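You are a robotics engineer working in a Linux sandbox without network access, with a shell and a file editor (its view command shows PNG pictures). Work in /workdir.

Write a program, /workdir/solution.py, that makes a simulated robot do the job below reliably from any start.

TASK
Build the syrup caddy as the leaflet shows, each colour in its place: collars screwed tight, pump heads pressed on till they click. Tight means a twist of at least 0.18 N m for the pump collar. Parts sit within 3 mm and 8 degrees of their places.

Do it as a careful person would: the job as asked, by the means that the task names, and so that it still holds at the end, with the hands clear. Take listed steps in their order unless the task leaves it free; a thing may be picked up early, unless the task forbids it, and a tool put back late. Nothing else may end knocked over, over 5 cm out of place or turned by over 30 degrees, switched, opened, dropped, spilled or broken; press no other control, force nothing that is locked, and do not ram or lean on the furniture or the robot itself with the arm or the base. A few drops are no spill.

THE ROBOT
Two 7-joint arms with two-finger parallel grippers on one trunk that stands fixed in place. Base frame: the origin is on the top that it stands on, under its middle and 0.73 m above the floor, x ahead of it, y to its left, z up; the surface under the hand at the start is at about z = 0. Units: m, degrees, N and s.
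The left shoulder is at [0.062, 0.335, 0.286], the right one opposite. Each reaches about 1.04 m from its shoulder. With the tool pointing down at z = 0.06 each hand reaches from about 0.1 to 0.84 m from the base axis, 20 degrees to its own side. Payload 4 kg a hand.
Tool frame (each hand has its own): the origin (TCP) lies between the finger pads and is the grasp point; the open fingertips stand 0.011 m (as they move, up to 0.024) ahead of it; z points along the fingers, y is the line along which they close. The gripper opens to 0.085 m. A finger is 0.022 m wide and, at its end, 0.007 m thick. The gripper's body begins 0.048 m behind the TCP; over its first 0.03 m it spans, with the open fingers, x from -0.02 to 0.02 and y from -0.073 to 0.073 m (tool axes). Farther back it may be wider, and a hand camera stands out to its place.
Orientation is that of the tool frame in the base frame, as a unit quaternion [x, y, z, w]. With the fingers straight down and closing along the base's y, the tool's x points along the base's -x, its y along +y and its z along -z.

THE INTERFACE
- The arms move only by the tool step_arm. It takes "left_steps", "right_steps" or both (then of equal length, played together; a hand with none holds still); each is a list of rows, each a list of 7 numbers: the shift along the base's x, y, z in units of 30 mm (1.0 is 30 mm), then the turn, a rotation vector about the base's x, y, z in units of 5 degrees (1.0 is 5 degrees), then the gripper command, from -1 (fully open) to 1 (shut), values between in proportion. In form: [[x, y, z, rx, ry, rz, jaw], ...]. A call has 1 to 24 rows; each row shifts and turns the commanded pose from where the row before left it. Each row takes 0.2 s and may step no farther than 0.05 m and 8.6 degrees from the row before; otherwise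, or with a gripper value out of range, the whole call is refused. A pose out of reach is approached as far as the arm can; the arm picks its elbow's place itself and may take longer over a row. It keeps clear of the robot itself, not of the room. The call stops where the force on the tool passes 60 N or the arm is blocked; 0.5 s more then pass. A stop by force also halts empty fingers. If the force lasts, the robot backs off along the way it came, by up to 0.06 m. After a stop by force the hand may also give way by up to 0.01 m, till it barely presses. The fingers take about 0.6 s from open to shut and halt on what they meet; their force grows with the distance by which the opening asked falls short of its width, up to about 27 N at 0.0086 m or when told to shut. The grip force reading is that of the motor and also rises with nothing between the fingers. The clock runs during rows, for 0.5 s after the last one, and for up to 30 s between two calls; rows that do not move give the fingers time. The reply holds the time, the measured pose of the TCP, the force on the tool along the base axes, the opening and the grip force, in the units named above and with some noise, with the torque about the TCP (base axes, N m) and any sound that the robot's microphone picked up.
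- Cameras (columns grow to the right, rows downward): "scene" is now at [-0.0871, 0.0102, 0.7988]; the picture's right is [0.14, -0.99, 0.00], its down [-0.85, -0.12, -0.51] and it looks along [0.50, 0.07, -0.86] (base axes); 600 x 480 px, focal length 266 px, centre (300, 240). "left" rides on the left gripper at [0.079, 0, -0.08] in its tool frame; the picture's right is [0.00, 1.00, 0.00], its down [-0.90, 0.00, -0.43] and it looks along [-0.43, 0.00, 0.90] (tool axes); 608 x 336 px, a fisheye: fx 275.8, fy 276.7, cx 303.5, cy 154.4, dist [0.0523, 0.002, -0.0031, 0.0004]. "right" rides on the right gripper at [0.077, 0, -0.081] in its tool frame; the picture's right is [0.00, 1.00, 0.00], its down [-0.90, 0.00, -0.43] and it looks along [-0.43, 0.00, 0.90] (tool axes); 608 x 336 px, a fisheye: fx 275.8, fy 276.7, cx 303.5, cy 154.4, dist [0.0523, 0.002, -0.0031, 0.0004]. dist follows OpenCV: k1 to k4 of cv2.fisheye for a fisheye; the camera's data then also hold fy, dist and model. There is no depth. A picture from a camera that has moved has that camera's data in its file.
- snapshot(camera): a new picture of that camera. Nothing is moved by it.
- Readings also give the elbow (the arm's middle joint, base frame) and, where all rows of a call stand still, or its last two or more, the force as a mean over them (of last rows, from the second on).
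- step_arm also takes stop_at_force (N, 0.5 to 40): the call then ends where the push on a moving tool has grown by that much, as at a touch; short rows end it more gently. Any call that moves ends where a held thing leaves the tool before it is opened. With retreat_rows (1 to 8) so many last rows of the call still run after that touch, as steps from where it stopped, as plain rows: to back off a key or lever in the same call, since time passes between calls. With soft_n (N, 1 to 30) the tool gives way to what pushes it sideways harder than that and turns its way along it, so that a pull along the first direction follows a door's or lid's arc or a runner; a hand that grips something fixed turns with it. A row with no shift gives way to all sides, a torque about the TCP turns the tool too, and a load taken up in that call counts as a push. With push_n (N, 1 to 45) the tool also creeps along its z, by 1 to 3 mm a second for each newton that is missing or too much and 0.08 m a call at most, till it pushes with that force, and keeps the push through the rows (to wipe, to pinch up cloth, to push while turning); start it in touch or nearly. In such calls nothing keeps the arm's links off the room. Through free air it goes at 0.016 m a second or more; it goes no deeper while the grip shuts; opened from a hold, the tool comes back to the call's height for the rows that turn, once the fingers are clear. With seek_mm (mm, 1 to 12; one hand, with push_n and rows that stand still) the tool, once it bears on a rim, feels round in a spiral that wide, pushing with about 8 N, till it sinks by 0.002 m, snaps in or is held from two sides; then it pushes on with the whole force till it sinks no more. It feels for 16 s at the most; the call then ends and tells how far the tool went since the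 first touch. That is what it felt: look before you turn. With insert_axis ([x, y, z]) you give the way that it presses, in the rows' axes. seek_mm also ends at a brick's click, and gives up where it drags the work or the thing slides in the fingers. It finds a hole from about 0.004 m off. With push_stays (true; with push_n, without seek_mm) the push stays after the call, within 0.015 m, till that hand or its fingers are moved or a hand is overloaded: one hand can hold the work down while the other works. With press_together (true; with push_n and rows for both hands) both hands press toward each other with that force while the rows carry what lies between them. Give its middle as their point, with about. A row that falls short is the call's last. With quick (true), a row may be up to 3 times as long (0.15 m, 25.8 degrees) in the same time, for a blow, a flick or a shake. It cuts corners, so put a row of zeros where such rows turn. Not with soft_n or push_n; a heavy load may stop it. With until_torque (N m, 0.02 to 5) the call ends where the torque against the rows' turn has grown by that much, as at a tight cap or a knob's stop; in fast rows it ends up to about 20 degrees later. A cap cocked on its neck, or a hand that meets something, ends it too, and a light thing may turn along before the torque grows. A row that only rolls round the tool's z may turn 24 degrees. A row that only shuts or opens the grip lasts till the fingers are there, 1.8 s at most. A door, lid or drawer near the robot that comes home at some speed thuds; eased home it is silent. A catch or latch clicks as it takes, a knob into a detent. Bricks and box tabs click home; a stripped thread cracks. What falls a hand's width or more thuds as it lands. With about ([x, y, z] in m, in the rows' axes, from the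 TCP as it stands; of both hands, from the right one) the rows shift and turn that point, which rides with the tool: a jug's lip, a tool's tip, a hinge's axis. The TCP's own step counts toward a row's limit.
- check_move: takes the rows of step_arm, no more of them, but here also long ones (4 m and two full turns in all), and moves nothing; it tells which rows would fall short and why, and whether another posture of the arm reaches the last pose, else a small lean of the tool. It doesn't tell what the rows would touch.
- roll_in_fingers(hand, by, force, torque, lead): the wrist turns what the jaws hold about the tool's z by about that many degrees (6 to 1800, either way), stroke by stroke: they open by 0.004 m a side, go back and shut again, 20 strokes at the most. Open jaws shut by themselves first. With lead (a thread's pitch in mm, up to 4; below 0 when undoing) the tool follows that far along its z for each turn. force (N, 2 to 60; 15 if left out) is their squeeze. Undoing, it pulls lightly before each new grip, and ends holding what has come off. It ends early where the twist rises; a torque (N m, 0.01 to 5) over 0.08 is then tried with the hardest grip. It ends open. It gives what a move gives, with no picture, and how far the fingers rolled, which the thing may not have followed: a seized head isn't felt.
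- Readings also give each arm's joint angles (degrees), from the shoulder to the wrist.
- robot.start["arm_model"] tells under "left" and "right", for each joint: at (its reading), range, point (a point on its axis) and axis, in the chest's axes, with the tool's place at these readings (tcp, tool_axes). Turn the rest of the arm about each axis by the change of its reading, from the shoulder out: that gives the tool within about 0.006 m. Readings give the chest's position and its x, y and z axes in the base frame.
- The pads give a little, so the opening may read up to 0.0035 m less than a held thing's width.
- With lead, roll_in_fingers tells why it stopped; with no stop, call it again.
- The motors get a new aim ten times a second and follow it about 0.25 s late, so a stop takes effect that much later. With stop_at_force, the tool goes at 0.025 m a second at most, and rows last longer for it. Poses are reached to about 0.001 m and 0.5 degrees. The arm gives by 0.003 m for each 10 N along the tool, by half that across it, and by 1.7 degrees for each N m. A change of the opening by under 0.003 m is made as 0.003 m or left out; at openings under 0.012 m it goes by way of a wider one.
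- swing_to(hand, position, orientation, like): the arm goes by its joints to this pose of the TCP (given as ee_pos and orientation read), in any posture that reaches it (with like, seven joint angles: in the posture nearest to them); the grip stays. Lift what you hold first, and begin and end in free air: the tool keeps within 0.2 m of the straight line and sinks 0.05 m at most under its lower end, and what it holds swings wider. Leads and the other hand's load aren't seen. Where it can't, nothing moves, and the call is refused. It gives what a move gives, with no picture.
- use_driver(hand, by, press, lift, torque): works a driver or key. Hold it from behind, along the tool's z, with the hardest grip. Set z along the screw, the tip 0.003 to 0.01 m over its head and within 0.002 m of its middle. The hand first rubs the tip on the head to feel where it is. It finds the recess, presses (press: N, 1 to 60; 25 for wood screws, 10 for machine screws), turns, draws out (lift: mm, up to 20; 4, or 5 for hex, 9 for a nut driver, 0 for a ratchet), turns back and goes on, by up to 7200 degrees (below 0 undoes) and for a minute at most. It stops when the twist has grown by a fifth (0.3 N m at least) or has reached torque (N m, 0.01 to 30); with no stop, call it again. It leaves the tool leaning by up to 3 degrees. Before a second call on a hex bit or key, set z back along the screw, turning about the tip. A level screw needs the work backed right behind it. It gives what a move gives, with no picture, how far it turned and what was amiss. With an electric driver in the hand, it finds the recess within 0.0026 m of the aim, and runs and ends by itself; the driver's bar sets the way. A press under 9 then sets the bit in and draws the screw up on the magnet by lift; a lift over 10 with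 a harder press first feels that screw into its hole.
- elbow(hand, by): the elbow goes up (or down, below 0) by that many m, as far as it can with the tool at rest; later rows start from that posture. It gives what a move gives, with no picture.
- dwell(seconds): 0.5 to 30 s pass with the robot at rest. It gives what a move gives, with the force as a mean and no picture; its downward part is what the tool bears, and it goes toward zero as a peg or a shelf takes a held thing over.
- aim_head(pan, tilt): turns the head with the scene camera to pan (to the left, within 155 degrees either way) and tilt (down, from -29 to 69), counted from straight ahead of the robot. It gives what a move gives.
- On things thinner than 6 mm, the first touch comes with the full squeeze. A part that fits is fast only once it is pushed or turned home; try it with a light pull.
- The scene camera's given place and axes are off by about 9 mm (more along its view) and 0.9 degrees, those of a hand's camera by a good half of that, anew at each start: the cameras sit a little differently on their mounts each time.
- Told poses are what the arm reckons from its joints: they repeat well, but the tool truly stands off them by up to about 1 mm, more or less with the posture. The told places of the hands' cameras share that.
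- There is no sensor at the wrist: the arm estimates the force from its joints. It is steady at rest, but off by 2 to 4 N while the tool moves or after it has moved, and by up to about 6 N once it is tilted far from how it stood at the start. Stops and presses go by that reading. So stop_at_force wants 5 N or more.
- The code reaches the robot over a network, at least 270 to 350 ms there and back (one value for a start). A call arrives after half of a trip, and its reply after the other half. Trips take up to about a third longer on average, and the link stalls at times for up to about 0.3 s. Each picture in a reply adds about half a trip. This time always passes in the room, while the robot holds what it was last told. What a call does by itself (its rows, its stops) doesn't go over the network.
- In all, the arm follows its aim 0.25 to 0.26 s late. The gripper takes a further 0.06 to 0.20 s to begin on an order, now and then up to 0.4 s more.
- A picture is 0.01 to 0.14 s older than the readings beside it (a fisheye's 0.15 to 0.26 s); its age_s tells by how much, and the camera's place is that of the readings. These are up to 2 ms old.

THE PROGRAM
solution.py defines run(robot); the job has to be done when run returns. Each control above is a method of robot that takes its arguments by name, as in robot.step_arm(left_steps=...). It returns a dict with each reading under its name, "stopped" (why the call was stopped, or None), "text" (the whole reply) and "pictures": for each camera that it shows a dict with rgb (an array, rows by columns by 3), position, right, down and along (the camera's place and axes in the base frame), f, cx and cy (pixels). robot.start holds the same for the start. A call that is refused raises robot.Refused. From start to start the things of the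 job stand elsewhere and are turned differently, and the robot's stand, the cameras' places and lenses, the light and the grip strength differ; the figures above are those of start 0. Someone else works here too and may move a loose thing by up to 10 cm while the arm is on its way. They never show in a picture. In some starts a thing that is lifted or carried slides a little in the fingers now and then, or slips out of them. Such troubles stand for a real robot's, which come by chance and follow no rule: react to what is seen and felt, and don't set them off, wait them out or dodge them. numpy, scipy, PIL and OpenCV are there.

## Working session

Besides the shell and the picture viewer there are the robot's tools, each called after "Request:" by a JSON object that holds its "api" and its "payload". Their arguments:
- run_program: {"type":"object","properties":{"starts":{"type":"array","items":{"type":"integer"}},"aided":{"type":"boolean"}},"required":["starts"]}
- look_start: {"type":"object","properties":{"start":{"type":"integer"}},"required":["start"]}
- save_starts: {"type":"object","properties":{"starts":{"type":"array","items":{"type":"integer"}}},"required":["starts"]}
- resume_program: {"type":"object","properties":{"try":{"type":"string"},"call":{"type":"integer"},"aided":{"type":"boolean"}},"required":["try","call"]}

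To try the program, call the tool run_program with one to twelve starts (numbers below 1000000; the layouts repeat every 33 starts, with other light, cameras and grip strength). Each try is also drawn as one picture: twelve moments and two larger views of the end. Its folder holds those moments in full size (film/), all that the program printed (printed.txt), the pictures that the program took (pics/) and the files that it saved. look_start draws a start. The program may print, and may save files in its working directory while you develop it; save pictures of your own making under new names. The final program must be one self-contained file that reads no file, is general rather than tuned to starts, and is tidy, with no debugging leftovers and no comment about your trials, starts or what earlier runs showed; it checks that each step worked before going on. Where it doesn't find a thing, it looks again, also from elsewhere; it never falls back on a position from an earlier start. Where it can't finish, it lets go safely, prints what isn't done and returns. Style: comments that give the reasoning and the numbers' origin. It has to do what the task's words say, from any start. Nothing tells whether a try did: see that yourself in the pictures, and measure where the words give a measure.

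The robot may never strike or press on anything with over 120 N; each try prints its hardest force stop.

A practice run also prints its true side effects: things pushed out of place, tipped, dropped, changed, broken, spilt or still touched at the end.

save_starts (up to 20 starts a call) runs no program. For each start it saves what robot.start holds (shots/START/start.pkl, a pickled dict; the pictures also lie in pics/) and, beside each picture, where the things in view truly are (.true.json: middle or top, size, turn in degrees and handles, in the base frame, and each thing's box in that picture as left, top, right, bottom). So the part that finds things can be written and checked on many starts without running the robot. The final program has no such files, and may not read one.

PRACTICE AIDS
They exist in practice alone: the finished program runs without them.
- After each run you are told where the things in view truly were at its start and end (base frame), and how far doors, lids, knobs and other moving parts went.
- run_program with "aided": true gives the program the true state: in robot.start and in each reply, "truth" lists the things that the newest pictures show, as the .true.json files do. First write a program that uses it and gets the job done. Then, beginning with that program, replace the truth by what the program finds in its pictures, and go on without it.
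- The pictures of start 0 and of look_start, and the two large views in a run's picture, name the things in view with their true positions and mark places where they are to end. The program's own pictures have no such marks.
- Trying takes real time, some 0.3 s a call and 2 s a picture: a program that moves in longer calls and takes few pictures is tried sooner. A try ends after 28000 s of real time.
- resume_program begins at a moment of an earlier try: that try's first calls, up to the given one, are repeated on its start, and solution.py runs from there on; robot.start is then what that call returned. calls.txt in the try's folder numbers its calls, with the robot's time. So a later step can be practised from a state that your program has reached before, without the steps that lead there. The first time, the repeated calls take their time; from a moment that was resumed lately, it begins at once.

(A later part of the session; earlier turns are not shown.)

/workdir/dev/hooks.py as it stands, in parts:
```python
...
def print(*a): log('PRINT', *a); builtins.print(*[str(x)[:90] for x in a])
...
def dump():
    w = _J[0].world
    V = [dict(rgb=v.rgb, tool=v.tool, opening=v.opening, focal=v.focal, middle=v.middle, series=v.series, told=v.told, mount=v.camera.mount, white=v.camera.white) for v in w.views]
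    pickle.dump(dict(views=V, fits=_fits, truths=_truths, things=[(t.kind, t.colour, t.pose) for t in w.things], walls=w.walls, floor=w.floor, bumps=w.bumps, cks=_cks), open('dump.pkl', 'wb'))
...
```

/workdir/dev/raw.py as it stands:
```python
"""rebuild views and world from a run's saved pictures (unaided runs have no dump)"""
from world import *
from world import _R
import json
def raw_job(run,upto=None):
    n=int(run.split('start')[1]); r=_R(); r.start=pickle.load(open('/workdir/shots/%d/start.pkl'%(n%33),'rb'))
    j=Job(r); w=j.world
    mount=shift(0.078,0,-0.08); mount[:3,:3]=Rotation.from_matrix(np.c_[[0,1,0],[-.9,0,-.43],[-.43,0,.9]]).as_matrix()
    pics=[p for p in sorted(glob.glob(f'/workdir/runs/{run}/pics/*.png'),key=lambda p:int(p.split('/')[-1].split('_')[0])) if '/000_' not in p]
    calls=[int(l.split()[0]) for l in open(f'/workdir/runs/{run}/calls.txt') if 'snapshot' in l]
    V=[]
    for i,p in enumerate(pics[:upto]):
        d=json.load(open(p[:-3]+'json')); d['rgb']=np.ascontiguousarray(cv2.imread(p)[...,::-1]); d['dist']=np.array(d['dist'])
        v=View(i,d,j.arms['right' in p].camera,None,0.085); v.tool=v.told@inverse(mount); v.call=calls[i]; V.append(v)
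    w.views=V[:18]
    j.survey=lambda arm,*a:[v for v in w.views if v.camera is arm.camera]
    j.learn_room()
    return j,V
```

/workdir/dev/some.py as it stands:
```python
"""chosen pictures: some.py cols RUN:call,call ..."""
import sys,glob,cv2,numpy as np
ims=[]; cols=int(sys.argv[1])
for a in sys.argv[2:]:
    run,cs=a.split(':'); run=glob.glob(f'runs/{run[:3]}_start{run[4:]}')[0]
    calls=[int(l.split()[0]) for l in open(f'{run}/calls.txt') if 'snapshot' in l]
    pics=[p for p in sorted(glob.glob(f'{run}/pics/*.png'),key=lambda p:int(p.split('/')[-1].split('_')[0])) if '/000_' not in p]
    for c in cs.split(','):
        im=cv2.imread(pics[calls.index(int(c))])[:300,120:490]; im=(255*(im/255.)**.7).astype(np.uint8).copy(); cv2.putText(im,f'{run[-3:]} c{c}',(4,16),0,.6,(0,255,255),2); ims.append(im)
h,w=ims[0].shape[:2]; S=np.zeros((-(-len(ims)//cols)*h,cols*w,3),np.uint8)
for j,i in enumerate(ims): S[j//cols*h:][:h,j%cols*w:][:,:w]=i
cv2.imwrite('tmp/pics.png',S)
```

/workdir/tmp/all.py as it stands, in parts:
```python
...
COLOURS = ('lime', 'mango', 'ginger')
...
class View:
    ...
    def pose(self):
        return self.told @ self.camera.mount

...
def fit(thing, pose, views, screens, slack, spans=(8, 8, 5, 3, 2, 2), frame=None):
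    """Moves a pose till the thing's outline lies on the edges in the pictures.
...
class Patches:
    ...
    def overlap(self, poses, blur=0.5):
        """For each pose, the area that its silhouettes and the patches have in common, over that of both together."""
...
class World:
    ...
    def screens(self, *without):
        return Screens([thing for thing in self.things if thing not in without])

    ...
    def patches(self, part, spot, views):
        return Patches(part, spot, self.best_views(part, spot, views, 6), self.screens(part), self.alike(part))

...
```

View /workdir/runs/045_start242/film.png

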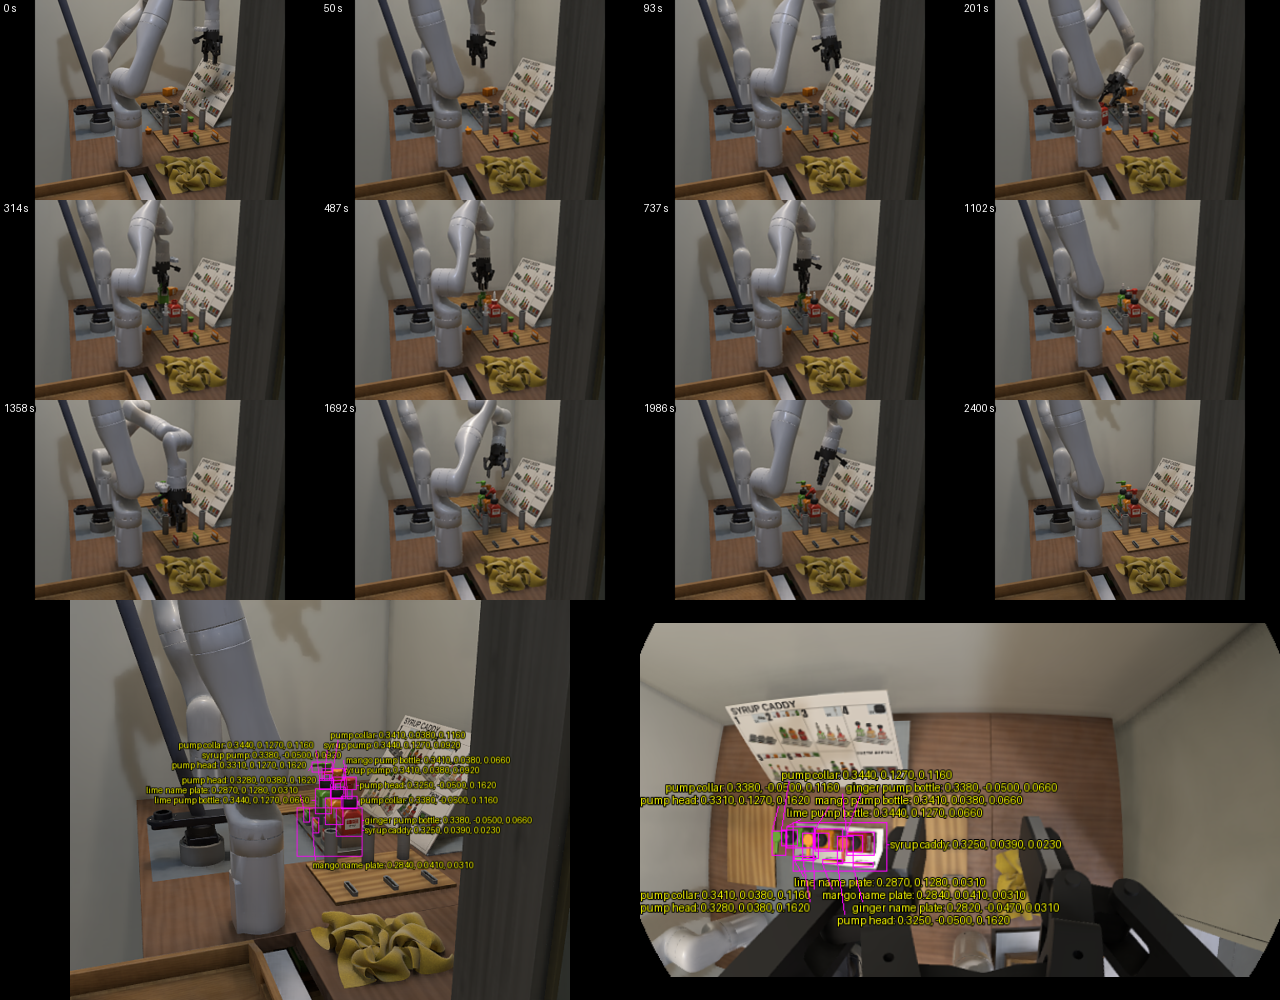

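```bash
cd /workdir; python3 dev/some.py 3 045_242:533,536,538,541,544,546,549,551,553; awk 'NR>780' runs/045_start242/calls.txt | tr '\n' ';'; cd dev; cat > r242.py <<'EOF'
from raw import *
j,V=raw_job('045_start242'); w=j.world
for p in j.parts:
    p.pose=w.caddy.pose@p.seat
    if p not in w.things: w.things.append(p)
pickle.dump((w.things,j.parts,w.caddy,[v for v in V if v.call>525]),open('/workdir/tmp/r242.pkl','wb'))
views=[v for v in V if v.call in(533,536,538)]
print(w.caddy.pose[:3,3])
for p in j.parts:
    if p.kind!='pump':
        S=w.screens(p)
        print(p,[round(fit(p,p.pose,[v],S,(3,3,1,1,1,3),(5,3,2,2))[1],2) for v in views], w.patches(p,p.centre,views).overlap(p.pose[None])[0].round(3) if p.colour in COLOURS else '')
EOF
python3 r242.py
```

```text
781 2275.6 s step_arm;782 2290.7 s swing_to;783 2297.3 s step_arm;784 2299.4 s step_arm;785 2299.8 s snapshot;786 2301.9 s step_arm;787 2303.8 s step_arm;788 2305.4 s step_arm;789 2307.1 s step_arm;790 2307.4 s snapshot;791 2310.1 s step_arm;792 2312.1 s step_arm;793 2320.6 s swing_to;794 2324.2 s swing_to;795 2324.6 s snapshot;796 2331.3 s step_arm;797 2331.8 s snapshot;798 2333.9 s step_arm;799 2337.3 s step_arm;800 2339.2 s step_arm;801 2342.3 s step_arm;802 2342.7 s snapshot;803 2351.1 s swing_to;804 2352.2 s step_arm;805 2352.6 s snapshot;806 2355.2 s step_arm;807 2357.4 s step_arm;808 2359.0 s step_arm;809 2376.6 s step_arm;810 2378.5 s step_arm;811 2380.2 s step_arm;812 2380.7 s snapshot;813 2382.8 s step_arm;814 2384.1 s step_arm;815 2388.5 s step_arm;816 2390.2 s step_arm;817 2391.3 s step_arm;818 2391.6 s snapshot;819 2399.9 s swing_to;[ 0.32417392  0.03935153 -0.00047768]
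lime bottle [np.float64(0.39), np.float64(0.61), np.float64(0.59)] 0.473
mango bottle [np.float64(0.71), np.float64(0.59), np.float64(0.59)] 0.424
ginger bottle [0.0, np.float64(0.59), np.float64(0.55)] 0.562
black collar [np.float64(0.68), np.float64(0.66), np.float64(0.6)] 
black collar [np.float64(0.63), np.float64(0.58), np.float64(0.64)] 
black collar [0.0, np.float64(0.76), np.float64(0.57)] 
lime head [np.float64(0.81), np.float64(0.86), np.float64(0.78)] 0.877
mango head [np.float64(0.71), np.float64(0.8), np.float64(0.73)] 0.935
ginger head [np.float64(0.11), np.float64(0.07), np.float64(0.08)] 0.27
lime plate [np.float64(0.76), 0.0, 0.0] 0.447
mango plate [np.float64(0.8), np.float64(0.37), np.float64(0.73)] 0.27
ginger plate [np.float64(0.16), 0.0, np.float64(0.75)] 0.438
```

View /workdir/tmp/pics.png

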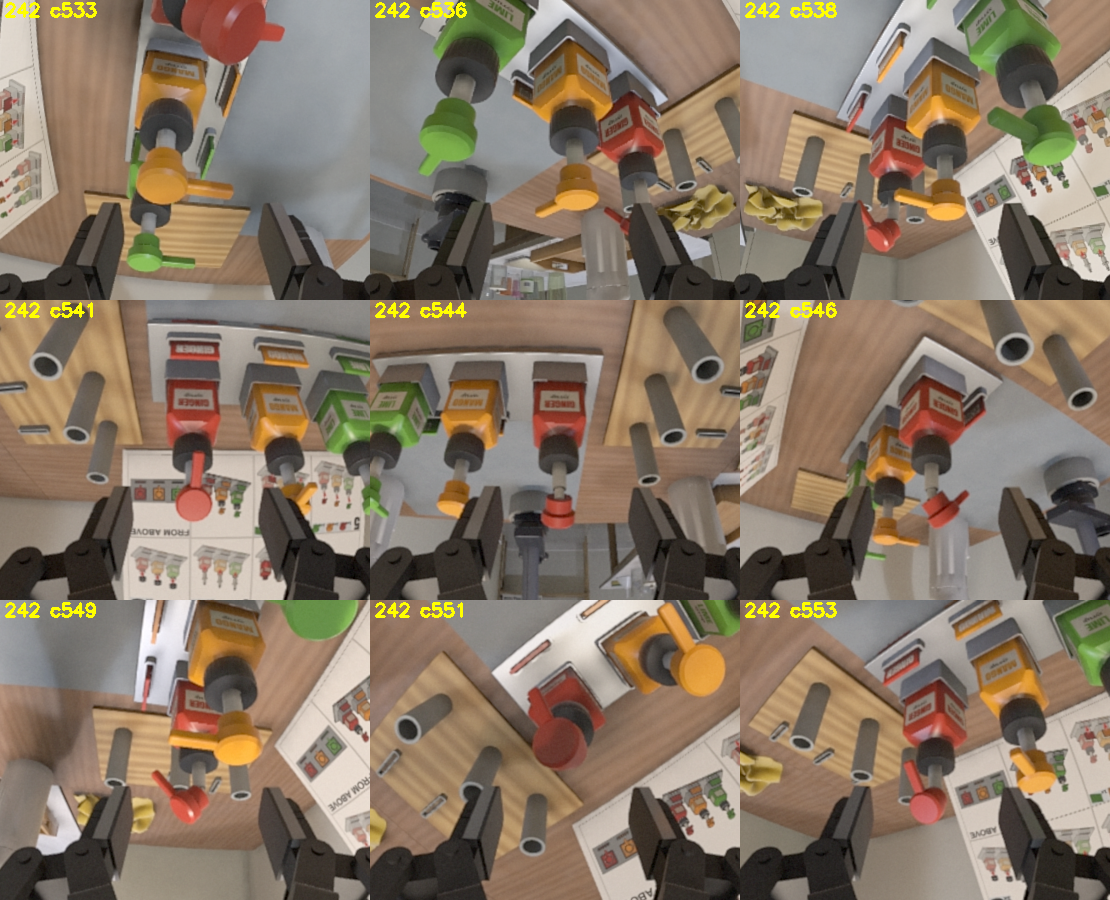

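```bash
cd /workdir; cat src/p4_world.py
```

```text
# ---------------------------------------------------------------------------------------- the room

CELL = 5 * MM
XS, YS = np.arange(-0.12, 0.78, CELL), np.arange(-0.66, 0.66, CELL)    # the part of the top that is mapped
FRONT = 0.03                                                           # behind this x, only a fallen part can lie
RIGHT_END = -0.72                                                      # furniture stands beyond the top's right end
LEAFLET = 420, 300                                                     # mm, an A3 sheet
FREE = (10, 10, 8, 20, 20, 20)                                         # slack of a thing that may lean
FLAT = (10, 10, 0.7, 0.5, 0.5, 15)                                     # slack of a thing that rests on the level

# How each kind can rest: what points up in its frame, and after how much yaw it looks the same again.
# A lying bottle rests on its foot and its shoulder, a pump on its tube's end and its flange, a head on
# its skirt, its cap and its spout.
RESTS = {
    'bottle': [((0, 0, 1), 90), ((1, 0, 0.035), 360)],
    'pump': [((1, 0, 0.11), 360)],
    'collar': [((0, 0, 1), 1), ((0, 0, -1), 1), ((1, 0, 0), 180)],
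    'head': [((0, 0, 1), 360), ((0, 0, -1), 360), ((-0.26, 0.94, 0.23), 360), ((-0.26, -0.94, 0.23), 360)],
    'plate': [((0, 1, 0), 180)],
}


def resting(up):
    """The least turn that brings a direction of a part's frame to the top."""
    axis = cross(np.array(up, float), UP)
    return turn(unit(axis) if norm(axis) > 1e-6 else 'x', angle_between(np.array(up, float), UP))


def settled(part, pose, levels):
    """The nearest pose in which the part rests flat; it is put on one of the levels if one is near."""
    ups = np.array([up for up, _ in RESTS[part.kind]] + [UP])
    ups = np.concatenate([ups @ turn('z', 360 * k / SYMMETRY[part.kind])[:3, :3] for k in range(SYMMETRY[part.kind])])
    up = ups[np.argmin(angle_between(ups, pose[2, :3]))]
    centre = carry(pose, part.middle)
    flat = shift(*centre) @ resting(pose[:3, :3] @ up) @ shift(*-centre) @ pose
    gaps = np.array(levels) - carry(flat, part.corners)[:, 2].min()
    gap = gaps[np.argmin(np.abs(gaps))]
    return moved(flat, gap * UP * (abs(gap) < 5 * MM))


def mosaic(views, points, value, screens=None, behind=False):
    """The mean over the views of value(view, pixels) at some points; near views count more."""
    total = count = np.zeros(points.shape[:-1])
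    for view in views:
        pixels = view.project(points)
        weight = view.read(view.clear, pixels) * ramp(norm(points - view.eye), 0.62, 0.3)
        if screens is not None:
            weight *= ~screens.hide(points.reshape(-1, 3), view.eye, behind).reshape(weight.shape)
        total, count = total + weight * value(view, pixels), count + weight
    return total / np.maximum(count, 0.3)


def slide(sheet, thing, heights, band):
    """Slides a thing's plan over a map, to where the map is highest under it and lowest in a band round it.

    Returns that difference and the thing's pose there. The band's edges are distances from the thing.
    """
    half = round((thing.reach + band[1]) / CELL)
    gaps = thing.distance(grid(*[np.arange(-half, half + 1) * CELL] * 2, heights)).min(-1)
    under, beside = gaps <= band[0] / 3, (gaps > band[0]) & (gaps < band[1])
    score = cv2.filter2D(sheet, -1, under / under.sum() - beside / beside.sum())
    i, j = np.unravel_index(score.argmax(), score.shape)
    return score[i, j], moved(thing.pose, np.array([XS[i], YS[j], 0]))


def matching(colour):
    return lambda view, pixels: view.read(view.mask(colour), pixels) / 255


class World:
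    """What is known of the room and of the things in it."""

    def __init__(self):
        self.views = []
        self.things = []        # everything with a pose
        self.caddy = self.leaflet = None
        self.order = COLOURS    # from left to right, as the leaflet shows
        self.walls = (0.6, 0.44)    # x of the wall ahead and y of the wall to the left; cautious till they are measured
        self.floor = np.zeros((len(XS), len(YS)))       # heights of the top and the boards
        self.bumps = self.floor                         # the same with the cloth and a cell's margin

    def screens(self, *without):
        return Screens([thing for thing in self.things if thing not in without])

    def alike(self, part):
        """The other things that show a part's syrup colour."""
        others = [thing for thing in self.things if thing is not part and thing.colour == part.colour]
        return Screens(others if part.colour in COLOURS else [], 2 * MM)

    def read_leaflet(self, spots):
        """Finds the leaning sheet among the triangulated spots, balances the cameras on its paper and reads it."""
        spots = spots[spots[:, 2] > 0.03]
        terms = np.c_[spots[:, 1:], np.ones(len(spots))]
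        tries = [np.linalg.lstsq(terms[three], spots[three, 0], rcond=None)[0]
                 for three in np.random.default_rng(0).integers(len(spots), size=(60, 3))]
        on = max((np.abs(terms @ plane - spots[:, 0]) < 4 * MM for plane in tries), key=np.sum)
        skew, lean, ahead = np.linalg.lstsq(terms[on], spots[on, 0], rcond=None)[0]
        y = np.median(spots[on, 1])
        foot = shift(ahead + skew * y, y) @ turn('z', -90 - np.degrees(np.arctan(skew)))
        sheet = turn('x', -np.degrees(np.arctan(lean)))

        def on_sheet(left, right, low, high):
            return carry(foot @ sheet, grid(np.arange(left, right, 2), [0], np.arange(low, high, 2))[:, 0] * MM)

        for camera in {id(view.camera): view.camera for view in self.views}.values():
            shots = [(view, view.project(on_sheet(-120, 120, 20, 200))) for view in self.views if view.camera is camera]
            rgb = np.concatenate([view.read(view.rgb, pixels)[view.read(view.clear, pixels) > 0]
                                  for view, pixels in shots])
            camera.white = np.median(rgb[rgb.sum(1) > np.median(rgb.sum(1))], 0).astype(np.float32)
        # Low down the paper stands out against the wooden top: that tells where its sides are.
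        paper = mosaic(self.views, on_sheet(-340, 340, 4, 40), matching('grey')).mean(1)
        left = -340 + 2 * np.argmax(np.convolve(paper, np.ones(LEAFLET[0] // 2), 'valid'))
        foot = foot @ shift((left + LEAFLET[0] / 2) * MM)
        # The last of its eight panels shows the caddy from above, with the slots toward the reader.
        panel = on_sheet(LEAFLET[0] / 4, LEAFLET[0] / 2, 20, LEAFLET[1] * 0.4)
        columns = {colour: (mosaic(self.views, panel, matching(colour)) ** 2).sum(1) for colour in COLOURS}
        if min(column.sum() for column in columns.values()) < 2:
            raise Trouble("the leaflet can't be read")
        self.order = sorted(COLOURS, key=lambda colour: np.argmax(ndimage.gaussian_filter1d(columns[colour], 3)))
        # The stand behind the sheet is taken to fill the space under it.
        back, top = np.sin(np.arctan(lean)) * LEAFLET[1], np.cos(np.arctan(lean)) * LEAFLET[1]
        self.leaflet = Thing('leaflet', pose=foot @ sheet, shape=[Prism(0, LEAFLET[1], LEAFLET[0], 8, y=4)])
        steps = [Prism(0, top * k / 5, LEAFLET[0], back / 5, y=back * (k + 0.5) / 5) for k in range(1, 6)]
        self.things += [self.leaflet, Thing('easel', pose=foot, shape=steps)]

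    def map_room(self):
        """The grey walls begin where the wooden top ends; boards and cloth are told by their colours."""
        screens = Screens([self.leaflet])
        grey = mosaic(self.views, grid(XS, YS, [0.0])[:, :, 0], matching('grey'), screens)

        def wall(places, profile, beyond):
            rise = ndimage.gaussian_filter1d(profile, 1.5, order=1)
            return places[np.argmax(rise * (places > beyond))]

        beside = np.abs(np.abs(YS - self.leaflet.pose[1, 3]) - 0.32) < 0.08
        self.walls = (wall(XS, grey[:, beside].mean(1), self.leaflet.pose[0, 3] + 0.1),
                      wall(YS, grey[(XS > 0.2) & (XS < 0.65)].mean(0), self.leaflet.pose[1, 3] + 0.3))
        points = grid(XS, YS, [BOARD])[:, :, 0]
        boards, cloth = (mosaic(self.views, points, matching(colour), screens) for colour in ('board', 'cloth'))
        for _ in range(2):
            sheet = ramp(boards, 0.1, 0.5) * (self.floor == 0)
            score, pose = max((slide(sheet, Thing('board', pose=turn('z', yaw)), [BOARD / 2], (0, 0.025))
                               for yaw in range(-90, 90, 2)), key=lambda found: found[0])
            if score > 0.3:
                self.floor[Thing('board', pose=pose).distance(points) < MM] = BOARD
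        # The crumpled cloth rises from its rim to about 30 mm.
        cloth = ndimage.binary_closing(ndimage.binary_opening(cloth > 0.5, np.ones((2, 2))), iterations=2)
        heap = (ndimage.distance_transform_edt(ndimage.binary_fill_holes(cloth)) * CELL).clip(0, 0.03)
        self.bumps = ndimage.grey_dilation(np.maximum(self.floor, heap), 3)

    def floor_at(self, points, heights=None):
        i, j = (np.rint((points[..., k] - axis[0]) / CELL).astype(int).clip(0, len(axis) - 1)
                for k, axis in enumerate((XS, YS)))
        return (self.floor if heights is None else heights)[i, j]

    def levels(self, points):
        """The heights at which something could rest under these points: on the top, a board or the caddy's plate."""
        levels = set(self.floor_at(points))
        if self.caddy.distance(points * (1, 1, 0) + 6 * MM * UP).min() < 0:
            levels.add(SEATS['bottle'] * MM)
        return sorted(levels)

    def skyline(self, held=None):
        """The height at which things are carried: 25 mm over the tallest loose thing."""
        return 0.025 + max([0.147] + [carry(thing.pose, thing.corners)[:, 2].max() for thing in self.things
                                      if thing.colour and thing is not held and thing.pose[2, 3] < 0.16])

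    def clearance(self, balls, things):
        """For each row of balls, their least distance from the top, the walls and the things (50 mm at most)."""
        centres, radii = balls[..., :3], balls[..., 3]
        gaps = centres[..., 2] - self.floor_at(centres, self.bumps) + 2 * MM      # heights are known best
        for axis, wall in enumerate(self.walls):
            gaps = np.minimum(gaps, wall - 6 * MM - centres[..., axis])     # a wall is found to about a map cell
        gaps = np.minimum(gaps, centres[..., 1] - RIGHT_END)
        low, high = centres.min((0, 1)), centres.max((0, 1))
        for thing in things:
            if norm(thing.centre - thing.centre.clip(low, high)) < thing.reach + 0.1:
                near = norm(centres - thing.centre) < thing.reach + radii + 0.05
                gaps[near] = np.minimum(gaps[near], thing.distance(centres[near]))
        return (gaps - radii).min(-1).clip(None, 0.05)

    def best_views(self, thing, centre, views, count):
        """The views that show most of the thing there, the near ones first."""
        screens = self.screens(thing)
        probes = centre + 0.4 * thing.reach * np.r_[np.eye(3)[:2], -np.eye(3)[:2], [UP * 0.5, UP * 0.1]]
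        worth = [np.mean(view.read(view.clear, view.project(probes)) * ~screens.hide(probes, view.eye))
                 / norm(centre - view.eye) for view in views]
        return [views[k] for k in np.argsort(worth)[::-1][:count] if worth[k] > 0.3 * max(worth)]

    def find_caddy(self, caddy, views):
        """Edges at the plate's and at the sockets' height line up over the views: slide their pattern over them."""
        def edges(view, pixels):
            logs = cv2.GaussianBlur(np.log(view.rgb[..., 2] + np.float32(20)), (0, 0), 1.2)
            return view.read(np.hypot(*np.gradient(logs)).clip(0, 0.08), pixels)

        sheets = []
        for prisms in (caddy.shape[:1], caddy.shape[1:4]):
            points = grid(XS, YS, [prisms[0].corners[-1, 2]])[:, :, 0]
            grey = mosaic(views, points, matching('grey')).clip(0.1, 0.5) * (XS > FRONT)[:, None]
            sheet = mosaic(views, points, edges, Screens([self.leaflet])) * grey
            sheets.append((prisms, sheet - ndimage.uniform_filter(sheet, 7)))
        guesses = []
        for yaw in range(-180, 180, 3):
            score = 0
            for prisms, sheet in sheets:
                pattern = np.zeros((65, 65), np.uint8)
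                for prism in prisms:
                    corners = carry(turn('z', yaw), prism.corners[:len(prism.corners) // 2])[:, 1::-1] / CELL + 32
                    cv2.polylines(pattern, [np.rint(corners * 16).astype(np.int32)], True, 255, 1, cv2.LINE_AA, 4)
                score = score + cv2.filter2D(sheet.astype(np.float32), -1, pattern / np.float32(255))
            i, j = np.unravel_index(score.argmax(), score.shape)
            guesses.append((score[i, j], shift(XS[i], YS[j]) @ turn('z', yaw)))
        return self.best_fit(caddy, [max(guesses, key=lambda guess: guess[0])[1]], views, FLAT)

    def best_fit(self, thing, guesses, views, slack):
        """Fits each guess; returns the best pose and the share of its outline that was found."""
        if not guesses:
            return None, 0.0
        screens = self.screens(thing)
        views = self.best_views(thing, carry(guesses[0], thing.middle), views, 7)
        if len(guesses) > 3:
            rough = [fit(thing, pose, views[:5], screens, slack, (8, 5, 3)) for pose in guesses]
            guesses = [pose for pose, _ in sorted(rough, key=lambda found: -found[1])[:3]]
        pose, share = max((fit(thing, pose, views, screens, slack) for pose in guesses), key=lambda found: found[1])
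        return lettering_up(pose, views, screens) if thing.kind == 'plate' else pose, share

    def spots(self, part, views, heights, size, behind=False):
        """Places where the views agree on a patch of the part's colour and this size that no known thing explains."""
        colour, alike = part.colour, self.alike(part)
        share = np.mean([mosaic(views, grid(XS, YS, [z])[:, :, 0], matching(colour), alike, True) for z in heights], 0)
        score = ndimage.gaussian_filter(share, size / CELL / 4) - ndimage.gaussian_filter(share, size / CELL)
        peaks = np.argwhere((score == ndimage.maximum_filter(score, 7)) & (score > 0.03))
        peaks = peaks[np.argsort(-score[tuple(peaks.T)])]
        places = np.c_[XS[peaks[:, 0]], YS[peaks[:, 1]], np.full(len(peaks), np.mean(heights))]
        free = (places[:, 0] < self.walls[0]) & (places[:, 1] < self.walls[1]) & (places[:, 1] > RIGHT_END + 0.12)
        free &= (places[:, 0] < FRONT) == behind
        for thing in self.things:
            if thing.kind not in ('caddy', 'stand'):
                confusable = thing.colour in (colour, '') and colour not in COLOURS
                free &= thing.distance(places) > 10 * MM * confusable
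        return places[free]

    def guesses(self, part, spot, views, ways):
        """The poses near the spot that the part's colour fills best without spilling over; `ways` are as in RESTS."""
        cell = part.reach / 10
        corner = np.r_[spot[:2] - 18 * cell, 0]
        block = mosaic(self.best_views(part, spot, views, 7), corner + cell * grid(*[np.arange(37)] * 3),
                       matching(part.colour)) ** 2
        probes = grid(*[np.arange(-12, 13) * cell] * 3).reshape(-1, 3) + part.middle
        depth = np.min([prism.distance(probes) for prism in part.shape], 0)
        inside, shell = (some[::len(some) // 60 + 1]
                         for some in (probes[depth < 0.2 * cell], probes[np.abs(depth - 3 * cell) < cell / 2]))
        nudges = grid(np.arange(-6, 7), np.arange(-6, 7), [0]).reshape(-1, 1, 1, 3)
        found = []
        for up, period in ways:
            rest = resting(up) @ shift(*-part.middle)
            height = max(self.levels(spot[None])) - carry(rest, part.corners)[:, 2].min()
            poses = np.array([shift(*spot[:2], height) @ turn('z', yaw) @ rest for yaw in range(0, period, 12)])
            filled = []
            for points in (inside, shell):
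                index = (np.rint((carry(poses, points) - corner) / cell).astype(int) + nudges).clip(0, 36)
                filled.append(np.mean(block[index[..., 0], index[..., 1], index[..., 2]], -1))
            score = filled[0] - 0.5 * filled[1]
            best = score.max(0)
            peaks = np.flatnonzero(best == ndimage.maximum_filter1d(best, 5, mode='wrap'))
            for yaw in peaks[np.argsort(-best[peaks])][:3]:
                found.append((best[yaw], moved(poses[yaw], nudges[score[:, yaw].argmax(), 0, 0] * cell)))
        found.sort(key=lambda guess: -guess[0])
        return [pose for score, pose in found[:7] if score > max(0.03, 0.45 * found[0][0])]

    def fit_at(self, part, spot, views):
        """The part's pose near a spot, and the share of its outline that was found."""
        guesses = self.guesses(part, spot, views, RESTS[part.kind] + [(UP, 180)] * (part.kind == 'plate'))
        pose, share = self.best_fit(part, guesses, views, FLAT)
        if pose is None:
            return pose, share
        if part.kind == 'plate' and share > 0.3:    # so thin a thing is guessed roughly, and takes a second round
            return max((pose, share), self.best_fit(part, [pose], views, FLAT), key=lambda found: found[1])
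        starts = [pose] + guesses[:1]
        # On a board's edge a part leans away from the board.
        centre, ring = carry(pose, part.middle), Prism(0, 0, 2).corners / MM
        uphill = self.floor_at(centre + 0.8 * part.reach * ring) @ ring
        if norm(uphill) > BOARD:
            lean = turn(unit(cross(uphill, UP)), np.degrees(BOARD / part.reach))
            middle = shift(*centre[:2], part.middle[2] + BOARD / 2)
            starts.append(middle @ lean @ turn('z', yaw_of(pose)) @ shift(*-part.middle))
        return self.steadiest(part, self.best_fit(part, starts, views, FREE), views, (pose, share))

    def patches(self, part, spot, views):
        return Patches(part, spot, self.best_views(part, spot, views, 6), self.screens(part), self.alike(part))

    def fit_anyhow(self, part, spot, views):
        """As fit_at, for a part that may have come to rest on other things, any way up."""
        guesses = self.patches(part, spot, views).likeliest(spot, max(self.levels(spot[None])))
        pose, _ = self.best_fit(part, list(guesses), views, FREE)
        # Patches of colour hardly tell a part's ends apart, but its edges do: so it is also tried end for end.
        bulk = shift(*max(part.shape, key=lambda prism: prism.half.prod()).middle)
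        pose, share = self.best_fit(part, [pose, pose @ bulk @ turn('x', 180) @ inverse(bulk)], views, FREE)
        return pose, share - 0.1        # so much freedom finds some edges nearly anywhere

    def doubted(self, part, pose, share, views):
        """A fit's share, less what chance may have added to it."""
        if pose is None:
            return pose, share
        centre = carry(pose, part.middle)
        overlap = self.patches(part, centre, views).overlap(pose[None])[0]
        on_cloth = self.floor_at(centre + Prism(0, 0, 60).corners, self.bumps).max() > BOARD
        # Any two pale edges look a little like a lying pump, and the cloth's folds like something of mango colour.
        share -= 0.18 * (part.kind == 'pump' and tilt_of(pose) > 45) + 0.25 * (part.colour == 'mango' and on_cloth)
        return pose, share * (ramp(overlap, 0.05, 0.2) if part.colour in COLOURS else 1)

    def refit(self, part, views):
        """Fits the part again from where it is thought to be."""
        return self.steadiest(part, self.best_fit(part, [part.pose], views, FREE), views)

    def steadiest(self, part, leaning, views, flat=(None, 0.0)):
        """Chooses between a free fit and resting flat; each is a pose with its share.

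        A free fit gains up to 0.1 even on a part that rests flat. So a smaller gain counts only for a clear
        lean at a place where something can prop the part up: a board's edge, the cloth or another thing.
        """
        pose, share = leaning
        corners = carry(pose, part.corners)
        level = settled(part, pose, self.levels(corners))
        flat = max(flat, self.best_fit(part, [level], views, FLAT), key=lambda found: found[1])
        propped = np.ptp(np.r_[self.floor_at(corners), self.floor_at(corners, self.bumps)]) > 0 \
            or any(thing.distance(corners).min() < 6 * MM for thing in self.things if thing is not part)
        clear = propped and apart(level, pose)[1] > 4 and not in_holder(part, pose)
        return leaning if share > flat[1] + (0.04 if clear else 0.15) else flat

    def find_part(self, part, views, anyhow=False, near=None, behind=False):
        """Tries the likeliest spots of the part's colour, if asked only those within 0.2 m of `near`.

        With `anyhow`, odd poses are tried too if the usual ones fail. The strip `behind` the shoulders is searched
        by itself, as the robot's feet and the top's edge make many false spots there.
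        """
        # The heights at which a kind shows its colour, standing or lying, and how wide that patch is.
        patches = {'bottle': ((0.03, 0.05), 0.07), 'plate': ((0.012, 0.035), 0.04)}
        heights, size = patches.get(part.kind, ((0.016,), 0.035))
        best = self.find_in_tube(part, views) if part.kind == 'pump' and not behind else (None, 0.0)
        if part.kind == 'pump' and best[1] < 0.5:
            best = max(best, self.find_lying(part, views, behind), key=lambda found: found[1])
        spots = [spot for spot in self.spots(part, views, heights, size, behind)
                 if near is None or norm((spot - near)[:2]) < 0.2][:4]
        tries = [(self.fit_at, spot, 0.5) for spot in spots]
        tries += [(self.fit_anyhow, spot, 0.4) for spot in spots[:2] if anyhow]
        for method, spot, enough in tries:
            if best[1] < enough:
                best = max(best, self.doubted(part, *method(part, spot, views), views), key=lambda found: found[1])
        return best

    def empty_holders(self, part):
        """The poses in which the part could stand in a tube, stand or slot that no other part is in."""
        feet = [thing.pose for thing in self.things if thing.kind == HOLDERS.get(part.kind)]
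        if part.kind == 'plate':
            feet += [self.caddy.pose @ seat_of('plate', place) for place in range(3)]
        others = [thing for thing in self.things if thing.kind == part.kind and thing is not part]
        return [foot for foot in feet if all(apart(foot, other.pose)[0] > 0.02 for other in others)]

    def fit_standing(self, part, foot, views):
        """Fits a part that stands in a holder or at its place. A plate can lean by 16 degrees in its stand."""
        views, screens = self.best_views(part, carry(foot, part.middle), views, 5), self.screens(part)
        upright, *leaning = (fit(part, foot @ turn('x', lean), views, screens, (2, 2, 0.5, 1, 1, 4), (5, 3, 2, 2))
                             for lean in ((0, -16, 16) if part.kind == 'plate' else (0,)))
        return max([upright] + [(pose, share - 0.08) for pose, share in leaning], key=lambda found: found[1])

    def find_in_tube(self, pump, views):
        """A pump stands in a grey tube, unless it has fallen."""
        both = Thing('pump', 'grey', shape=SHAPES['tube'] + pump.shape[3:])
        spots = self.spots(both, views, (0.03, 0.06, 0.09, 0.12), 0.03)[:3]
        return max((self.best_fit(both, [shift(*spot[:2], self.floor_at(spot))], views, FLAT) for spot in spots),
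                   key=lambda found: found[1], default=(None, 0.0))

    def find_lying(self, pump, views, behind):
        """Much is as pale as a fallen pump, but little else is a narrow ridge of light in its shape."""
        def ridges(view, pixels):
            logs = cv2.GaussianBlur(np.log(view.rgb[..., 2] + np.float32(20)), (0, 0), 1.2)
            ridge = cv2.morphologyEx(logs, cv2.MORPH_TOPHAT, np.ones((35, 35)))     # the flange is up to 35 pixels wide
            return view.read(ridge.clip(0, 0.4), pixels) * matching('grey')(view, pixels)

        points = grid(XS, YS, [9 * MM])[:, :, 0] + self.floor[..., None] * UP
        sheet = mosaic(views, points, ridges, Screens(self.things, 3 * MM))
        sheet[XS > FRONT + pump.reach if behind else XS < FRONT] = 0
        rest = resting(RESTS['pump'][0][0]) @ shift(*-pump.middle)
        rest = moved(rest, -carry(rest, pump.corners)[:, 2].min() * UP)
        guesses = [slide(sheet, pump.placed(turn('z', yaw) @ rest), np.arange(3, 16, 3) * MM, (7 * MM, 15 * MM))
                   for yaw in range(0, 360, 6)]
        scores = np.array([score for score, _ in guesses])
        peaks = np.flatnonzero((scores == ndimage.maximum_filter1d(scores, 5, mode='wrap'))
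                               & (scores > 0.5 * scores.max()))
        poses = [guesses[peak][1] for peak in peaks[np.argsort(-scores[peaks])][:4]]
        fits = [self.best_fit(pump, [moved(pose, self.floor_at(carry(pose, pump.middle)) * UP)], views, FLAT)
                for pose in poses]
        pose, share = max(fits, key=lambda found: found[1], default=(None, 0.0))
        return (pose, share) if pose is None else self.doubted(pump, *self.refit(pump.placed(pose), views), views)
```

```bash
cd /workdir; awk 'NR>330 && NR<=432' runs/045_start242/calls.txt | sed 's/ s / /' | tr '\n' ';'; sed -n 275,435p src/p7_job.py
```

```text
331 1023.1 step_arm;332 1026.9 swing_to;333 1027.3 snapshot;334 1033.4 step_arm;335 1033.8 snapshot;336 1037.8 step_arm;337 1041.2 step_arm;338 1042.3 step_arm;339 1043.8 step_arm;340 1046.6 step_arm;341 1047.0 snapshot;342 1050.6 swing_to;343 1051.0 snapshot;344 1053.7 step_arm;345 1054.8 step_arm;346 1056.8 step_arm;347 1058.4 step_arm;348 1060.0 step_arm;349 1077.5 step_arm;350 1079.4 step_arm;351 1081.0 step_arm;352 1081.4 snapshot;353 1083.2 step_arm;354 1085.2 swing_to;355 1086.5 step_arm;356 1090.7 step_arm;357 1092.4 step_arm;358 1093.5 step_arm;359 1093.9 snapshot;360 1096.8 step_arm;361 1101.6 swing_to;362 1106.9 swing_to;363 1107.3 snapshot;364 1114.1 step_arm;365 1114.4 snapshot;366 1117.7 step_arm;367 1121.1 step_arm;368 1122.2 step_arm;369 1123.2 step_arm;370 1125.0 step_arm;371 1128.1 step_arm;372 1128.4 snapshot;373 1132.2 swing_to;374 1133.4 step_arm;375 1133.8 snapshot;376 1136.3 step_arm;377 1137.4 step_arm;378 1139.6 step_arm;379 1141.3 step_arm;380 1157.0 step_arm;381 1158.3 step_arm;382 1159.9 step_arm;383 1160.4 snapshot;384 1163.1 step_arm;385 1166.7 swing_to;386 1170.6 swing_to;387 1171.0 snapshot;388 1177.3 step_arm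;389 1177.7 snapshot;390 1183.2 step_arm;391 1185.2 step_arm;392 1188.4 step_arm;393 1188.8 snapshot;394 1194.0 swing_to;395 1195.3 step_arm;396 1195.7 snapshot;397 1198.4 step_arm;398 1200.5 step_arm;399 1202.1 step_arm;400 1203.7 step_arm;401 1221.3 step_arm;402 1223.0 step_arm;403 1224.7 step_arm;404 1225.0 snapshot;405 1226.8 step_arm;406 1228.5 step_arm;407 1232.8 step_arm;408 1234.5 step_arm;409 1235.5 step_arm;410 1235.8 snapshot;411 1240.5 step_arm;412 1243.5 swing_to;413 1246.9 swing_to;414 1247.3 snapshot;415 1253.6 step_arm;416 1254.0 snapshot;417 1255.5 step_arm;418 1259.0 step_arm;419 1260.0 step_arm;420 1262.0 step_arm;421 1265.0 step_arm;422 1265.3 snapshot;423 1268.6 swing_to;424 1269.8 step_arm;425 1272.4 swing_to;426 1272.7 snapshot;427 1279.5 swing_to;428 1279.9 snapshot;429 1288.2 swing_to;430 1288.5 snapshot;431 1292.8 step_arm;432 1299.3 swing_to;        goal = caddy.pose @ part.seat
        # A bottle has a millimetre of play in its socket, and a pump as much in the neck: follow them upward.
        for kind in {'pump': ['bottle'], 'collar': ['bottle', 'pump'], 'head': ['collar', 'pump']}.get(part.kind, ()):
            below = self.part_at(kind, part)
            shown = Thing('stem', 'white') if kind == 'pump' else below
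            start = moved(caddy.pose @ below.seat, (goal - caddy.pose @ part.seat)[:3, 3])
            pose, share = fit(shown, start, [view], world.screens(below, part), (1, 1, 0.3, 0.5, 0.5, 1), (3, 3, 2, 2))
            if share > 0.25:
                goal[:2, 3] = carry(pose, shown.corners[-1, 2] * UP)[:2]
            elif kind == 'bottle' and part.kind == 'pump' and 0 < share < 0.2:
                below.built = False
                self.lose(below)
                raise Trouble(f"the {below} isn't in its socket")
        return goal

    def part_at(self, kind, neighbour):
        """The part of that kind that belongs to the same bottle."""
        return next(part for part in self.parts if part.kind == kind and part.seat[0, 3] == neighbour.seat[0, 3])

    # ----------------------------------------------------------------------------------- handling

    def fly_to(self, arm, tool):
        """Brings the hand to free air above a pose."""
        arm.other.rest()
        if norm((tool - arm.tool)[:2, 3]) > 0.01 or apart(tool, arm.tool)[1] > 10:
            arm.rise()
            arm.travel(arm.raised(tool))

    def come_over(self, arm, tool):
        """Brings the hand down to a pose from above, feeling for anything that isn't expected there."""
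        self.fly_to(arm, tool)
        try:
            arm.go(tool, within=3 * MM, step=0.006, stop_at_force=12)
        except Touched:
            for part in self.loose():
                if part.distance(arm.tool[:3, 3]) < 0.08:       # as far as the open fingers stand out
                    self.lose(part)
            raise

    def pick(self, part):
        for _ in range(6):
            self.find_missing()
            arm, grasp = self.planner.to_pick(part)
            planned = part.pose
            arm.make_ready(grasp.width + GAP)
            # Someone may have moved things meanwhile: look before going down among them, and again from near by.
            self.fly_to(arm, planned @ grasp.pose @ shift(z=-BACK))
            self.look(arm)
            if not all(other.sure for other in self.parts):
                continue
            self.planner.failed.append(planned @ grasp.pose)        # it stays on that list if the step doesn't work
            self.come_over(arm, planned @ grasp.pose @ shift(z=-BACK))
            view = self.look(arm)
            if not self.confirm(part, view):
                part.sure, part.since = False, view.number
                continue
            self.planner.failed.pop()
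            part.sure, tool = True, part.pose @ grasp.pose
            if apart(part.pose, planned)[1] > 12 or not all(other.sure for other in self.parts) \
                    or self.planner.rate(arm, part, tool[None], np.array([grasp.width]), measured=True)[0] == np.inf:
                continue
            for holder in self.world.things:
                if holder.kind == HOLDERS.get(part.kind) and norm((holder.pose - part.pose)[:3, 3]) < 0.01:
                    holder.pose = upright(part.pose)
            self.planner.failed.append(tool)
            self.lose(part)
            arm.go(tool @ shift(z=-BACK), within=1.5 * MM)
            self.take(arm, part, grasp, tool)
            self.planner.failed.pop()
            arm.rise(0.02)
            self.measure_held(arm)
            return arm
        raise Trouble(f"the {part} doesn't keep still for a grasp")

    def take(self, arm, part, grasp, tool):
        """Goes in along the fingers and shuts them. If that doesn't work, it comes out the same way."""
        start = arm.tool
        try:
            arm.go(tool, within=MM, step=0.004, stop_at_force=9)
            if grasp.feel:
                arm.grip(grasp.width + 7 * MM)
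                arm.line(tool @ shift(z=grasp.feel), step=0.001, stop_at_force=5)
            arm.grip(0)
            # The pads give by up to 3.5 mm. A bottle is 4 mm narrower below its shoulder, a slanting plate wider.
            least, most = {'bottle': (-8, 3), 'plate': (-4, 5)}.get(part.kind, (-4, 3))
            if not max(grasp.width + least * MM, MM) < arm.opening < grasp.width + most * MM:
                raise Trouble(f"the fingers didn't close on the {part} as they should")
        except Trouble:
            arm.grip(grasp.width + GAP)
            arm.go(start, within=10 * MM, step=0.015)
            raise
        # The pads have centred the part; along them it is still where it was seen.
        off = carry(inverse(tool), arm.tool[:3, 3]) * (1, 0, 1)
        arm.held, arm.grasp, arm.width = part, grasp.pose @ shift(*off), arm.opening
        arm.mishaps, arm.astray, part.sure = 0, False, True

    def drag(self, plate, arm, tool, by):
        """Draws a lying plate along under the shut fingertips. Their pads hold it better than the top does."""
        arm.make_ready(0)
        self.fly_to(arm, tool @ shift(z=-BACK))
        self.look(arm)
        if not all(part.sure for part in self.parts):
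            return
        self.planner.failed.append(tool)        # should the plate stay here, it is tried another way
        self.come_over(arm, tool @ shift(z=-BACK))
        self.lose(plate)
        try:
            arm.go(tool @ shift(z=-8 * MM), within=1.5 * MM, step=0.004, stop_at_force=9)
            arm.line(tool @ shift(z=6 * MM), step=0.0015, stop_at_force=5)
            arm.line(moved(arm.tool, by), step=0.004, push_n=8, stop_at_force=12)    # 5 N is enough to take it along
            plate.pose = moved(plate.pose, (arm.tool - tool)[:3, 3])
        finally:
            arm.go(arm.tool @ shift(z=-BACK), within=5 * MM, step=0.015)

    def let_go(self, arm):
        part, arm.held = arm.held, None
        self.lose(part)
        arm.grip(max(arm.width, 6 * MM) + GAP)
        arm.go(arm.tool @ shift(z=-BACK), within=5 * MM, step=0.015)
        part.sure = True

    def hover(self, arm, pose):
        """Brings the held part to a pose and returns a picture from there. If it has slid, that is put right first."""
        for _ in range(3):
            self.come_over(arm, pose @ arm.grasp)
            view = self.measure_held(arm)
            distance, angle = apart(arm.held.pose, pose)
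            if distance < 6 * MM and angle < 6:
                break
        return view

    def lower(self, arm, pose, depth, force):
        """Lowers the held part over the last `depth` to a pose, or till it touches."""
        tool = pose @ arm.grasp
        arm.go(moved(tool, (depth + 6 * MM) * UP), within=MM, step=0.006, stop_at_force=12)
        # A push on a chamfer shifts the part toward the hole, so the next one may get further.
        for _ in range(3):
            before = arm.tool[2, 3]
            stopped = arm.line(moved(tool, -3 * MM * UP), step=0.0025, stop_at_force=force)['stopped']
            if not stopped or before - arm.tool[2, 3] < MM or (arm.tool - tool)[2, 3] < 4 * MM:
                break

    def insert(self, arm, pose, building):
        """Puts the held part into or onto its counterpart and lets go. On a miss it feels round, then looks again."""
        part = arm.held
        depth, short = DEPTH[part.kind] * MM, SHORT[part.kind] * MM
        rest = THREAD * UP * (part.kind == 'collar')
        for spiral in (4, 6):
            view = self.hover(arm, moved(pose, rest + (depth + HOVER[part.kind] * MM) * UP))
            if building:
                pose = nearest_alike(part.kind, self.measure_seat(part, view), pose)
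            aim = moved(pose, rest)
            self.lower(arm, aim, depth, 6 if part.kind == 'head' else PUSH[part.kind])
            felt = False
            if part.kind == 'head' or (part.pose - aim)[2, 3] > short:
                reply = arm.feel_in(PUSH[part.kind], spiral)
                part.fast, felt = 'snap' in str(reply.get('heard')), 'sank' in (reply['stopped'] or '')
            # Where the hand felt it go in, the part may be as much lower as it can slide in the fingers unseen.
            if part.fast or (part.pose - aim)[2, 3] < short + UNSEEN * felt or part.kind == 'head' and self.sticks(arm):
                self.let_go(arm)
                part.pose = aim
```

```bash
cd /workdir; python3 dev/some.py 4 045_242:341,343,352,359,363,372,375,383,387,396,404,410,414,426,435,447
```

```text
(no output)
```

View /workdir/tmp/pics.png

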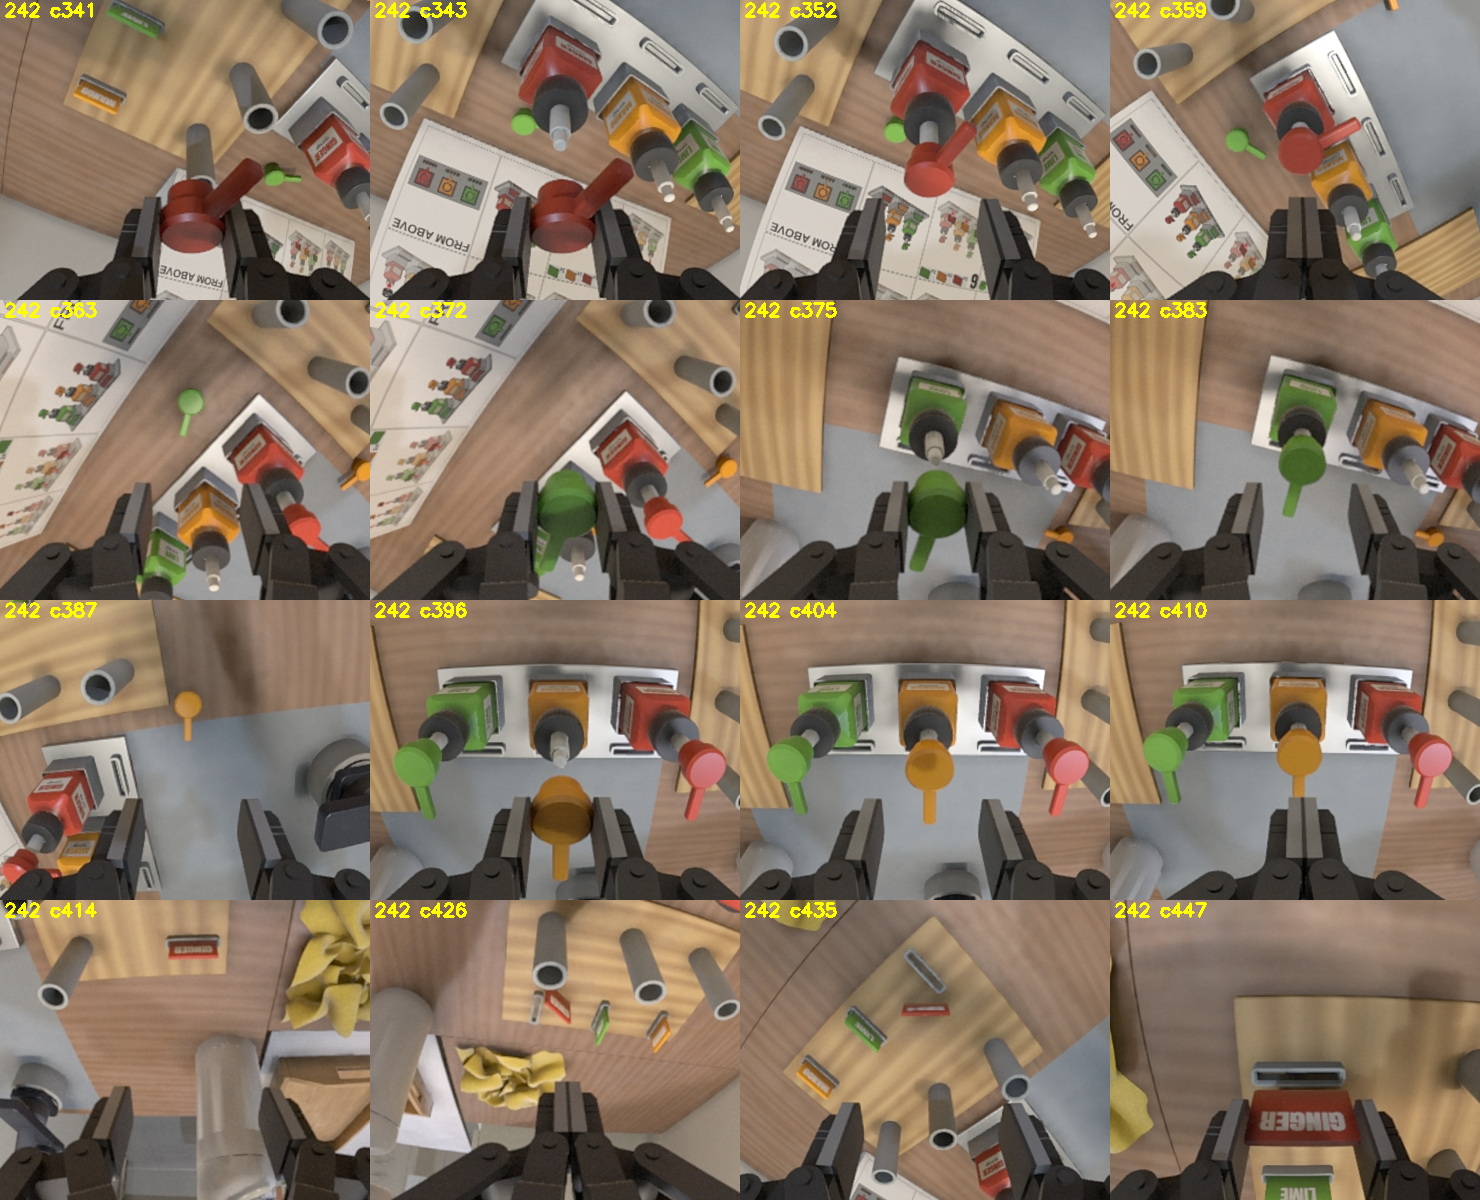

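```bash
cd /workdir; python3 dev/some.py 4 045_242:422,428,430,437,443,455,461,463,468,472,477,485,489,501,506,523,529
```

```text
(no output)
```

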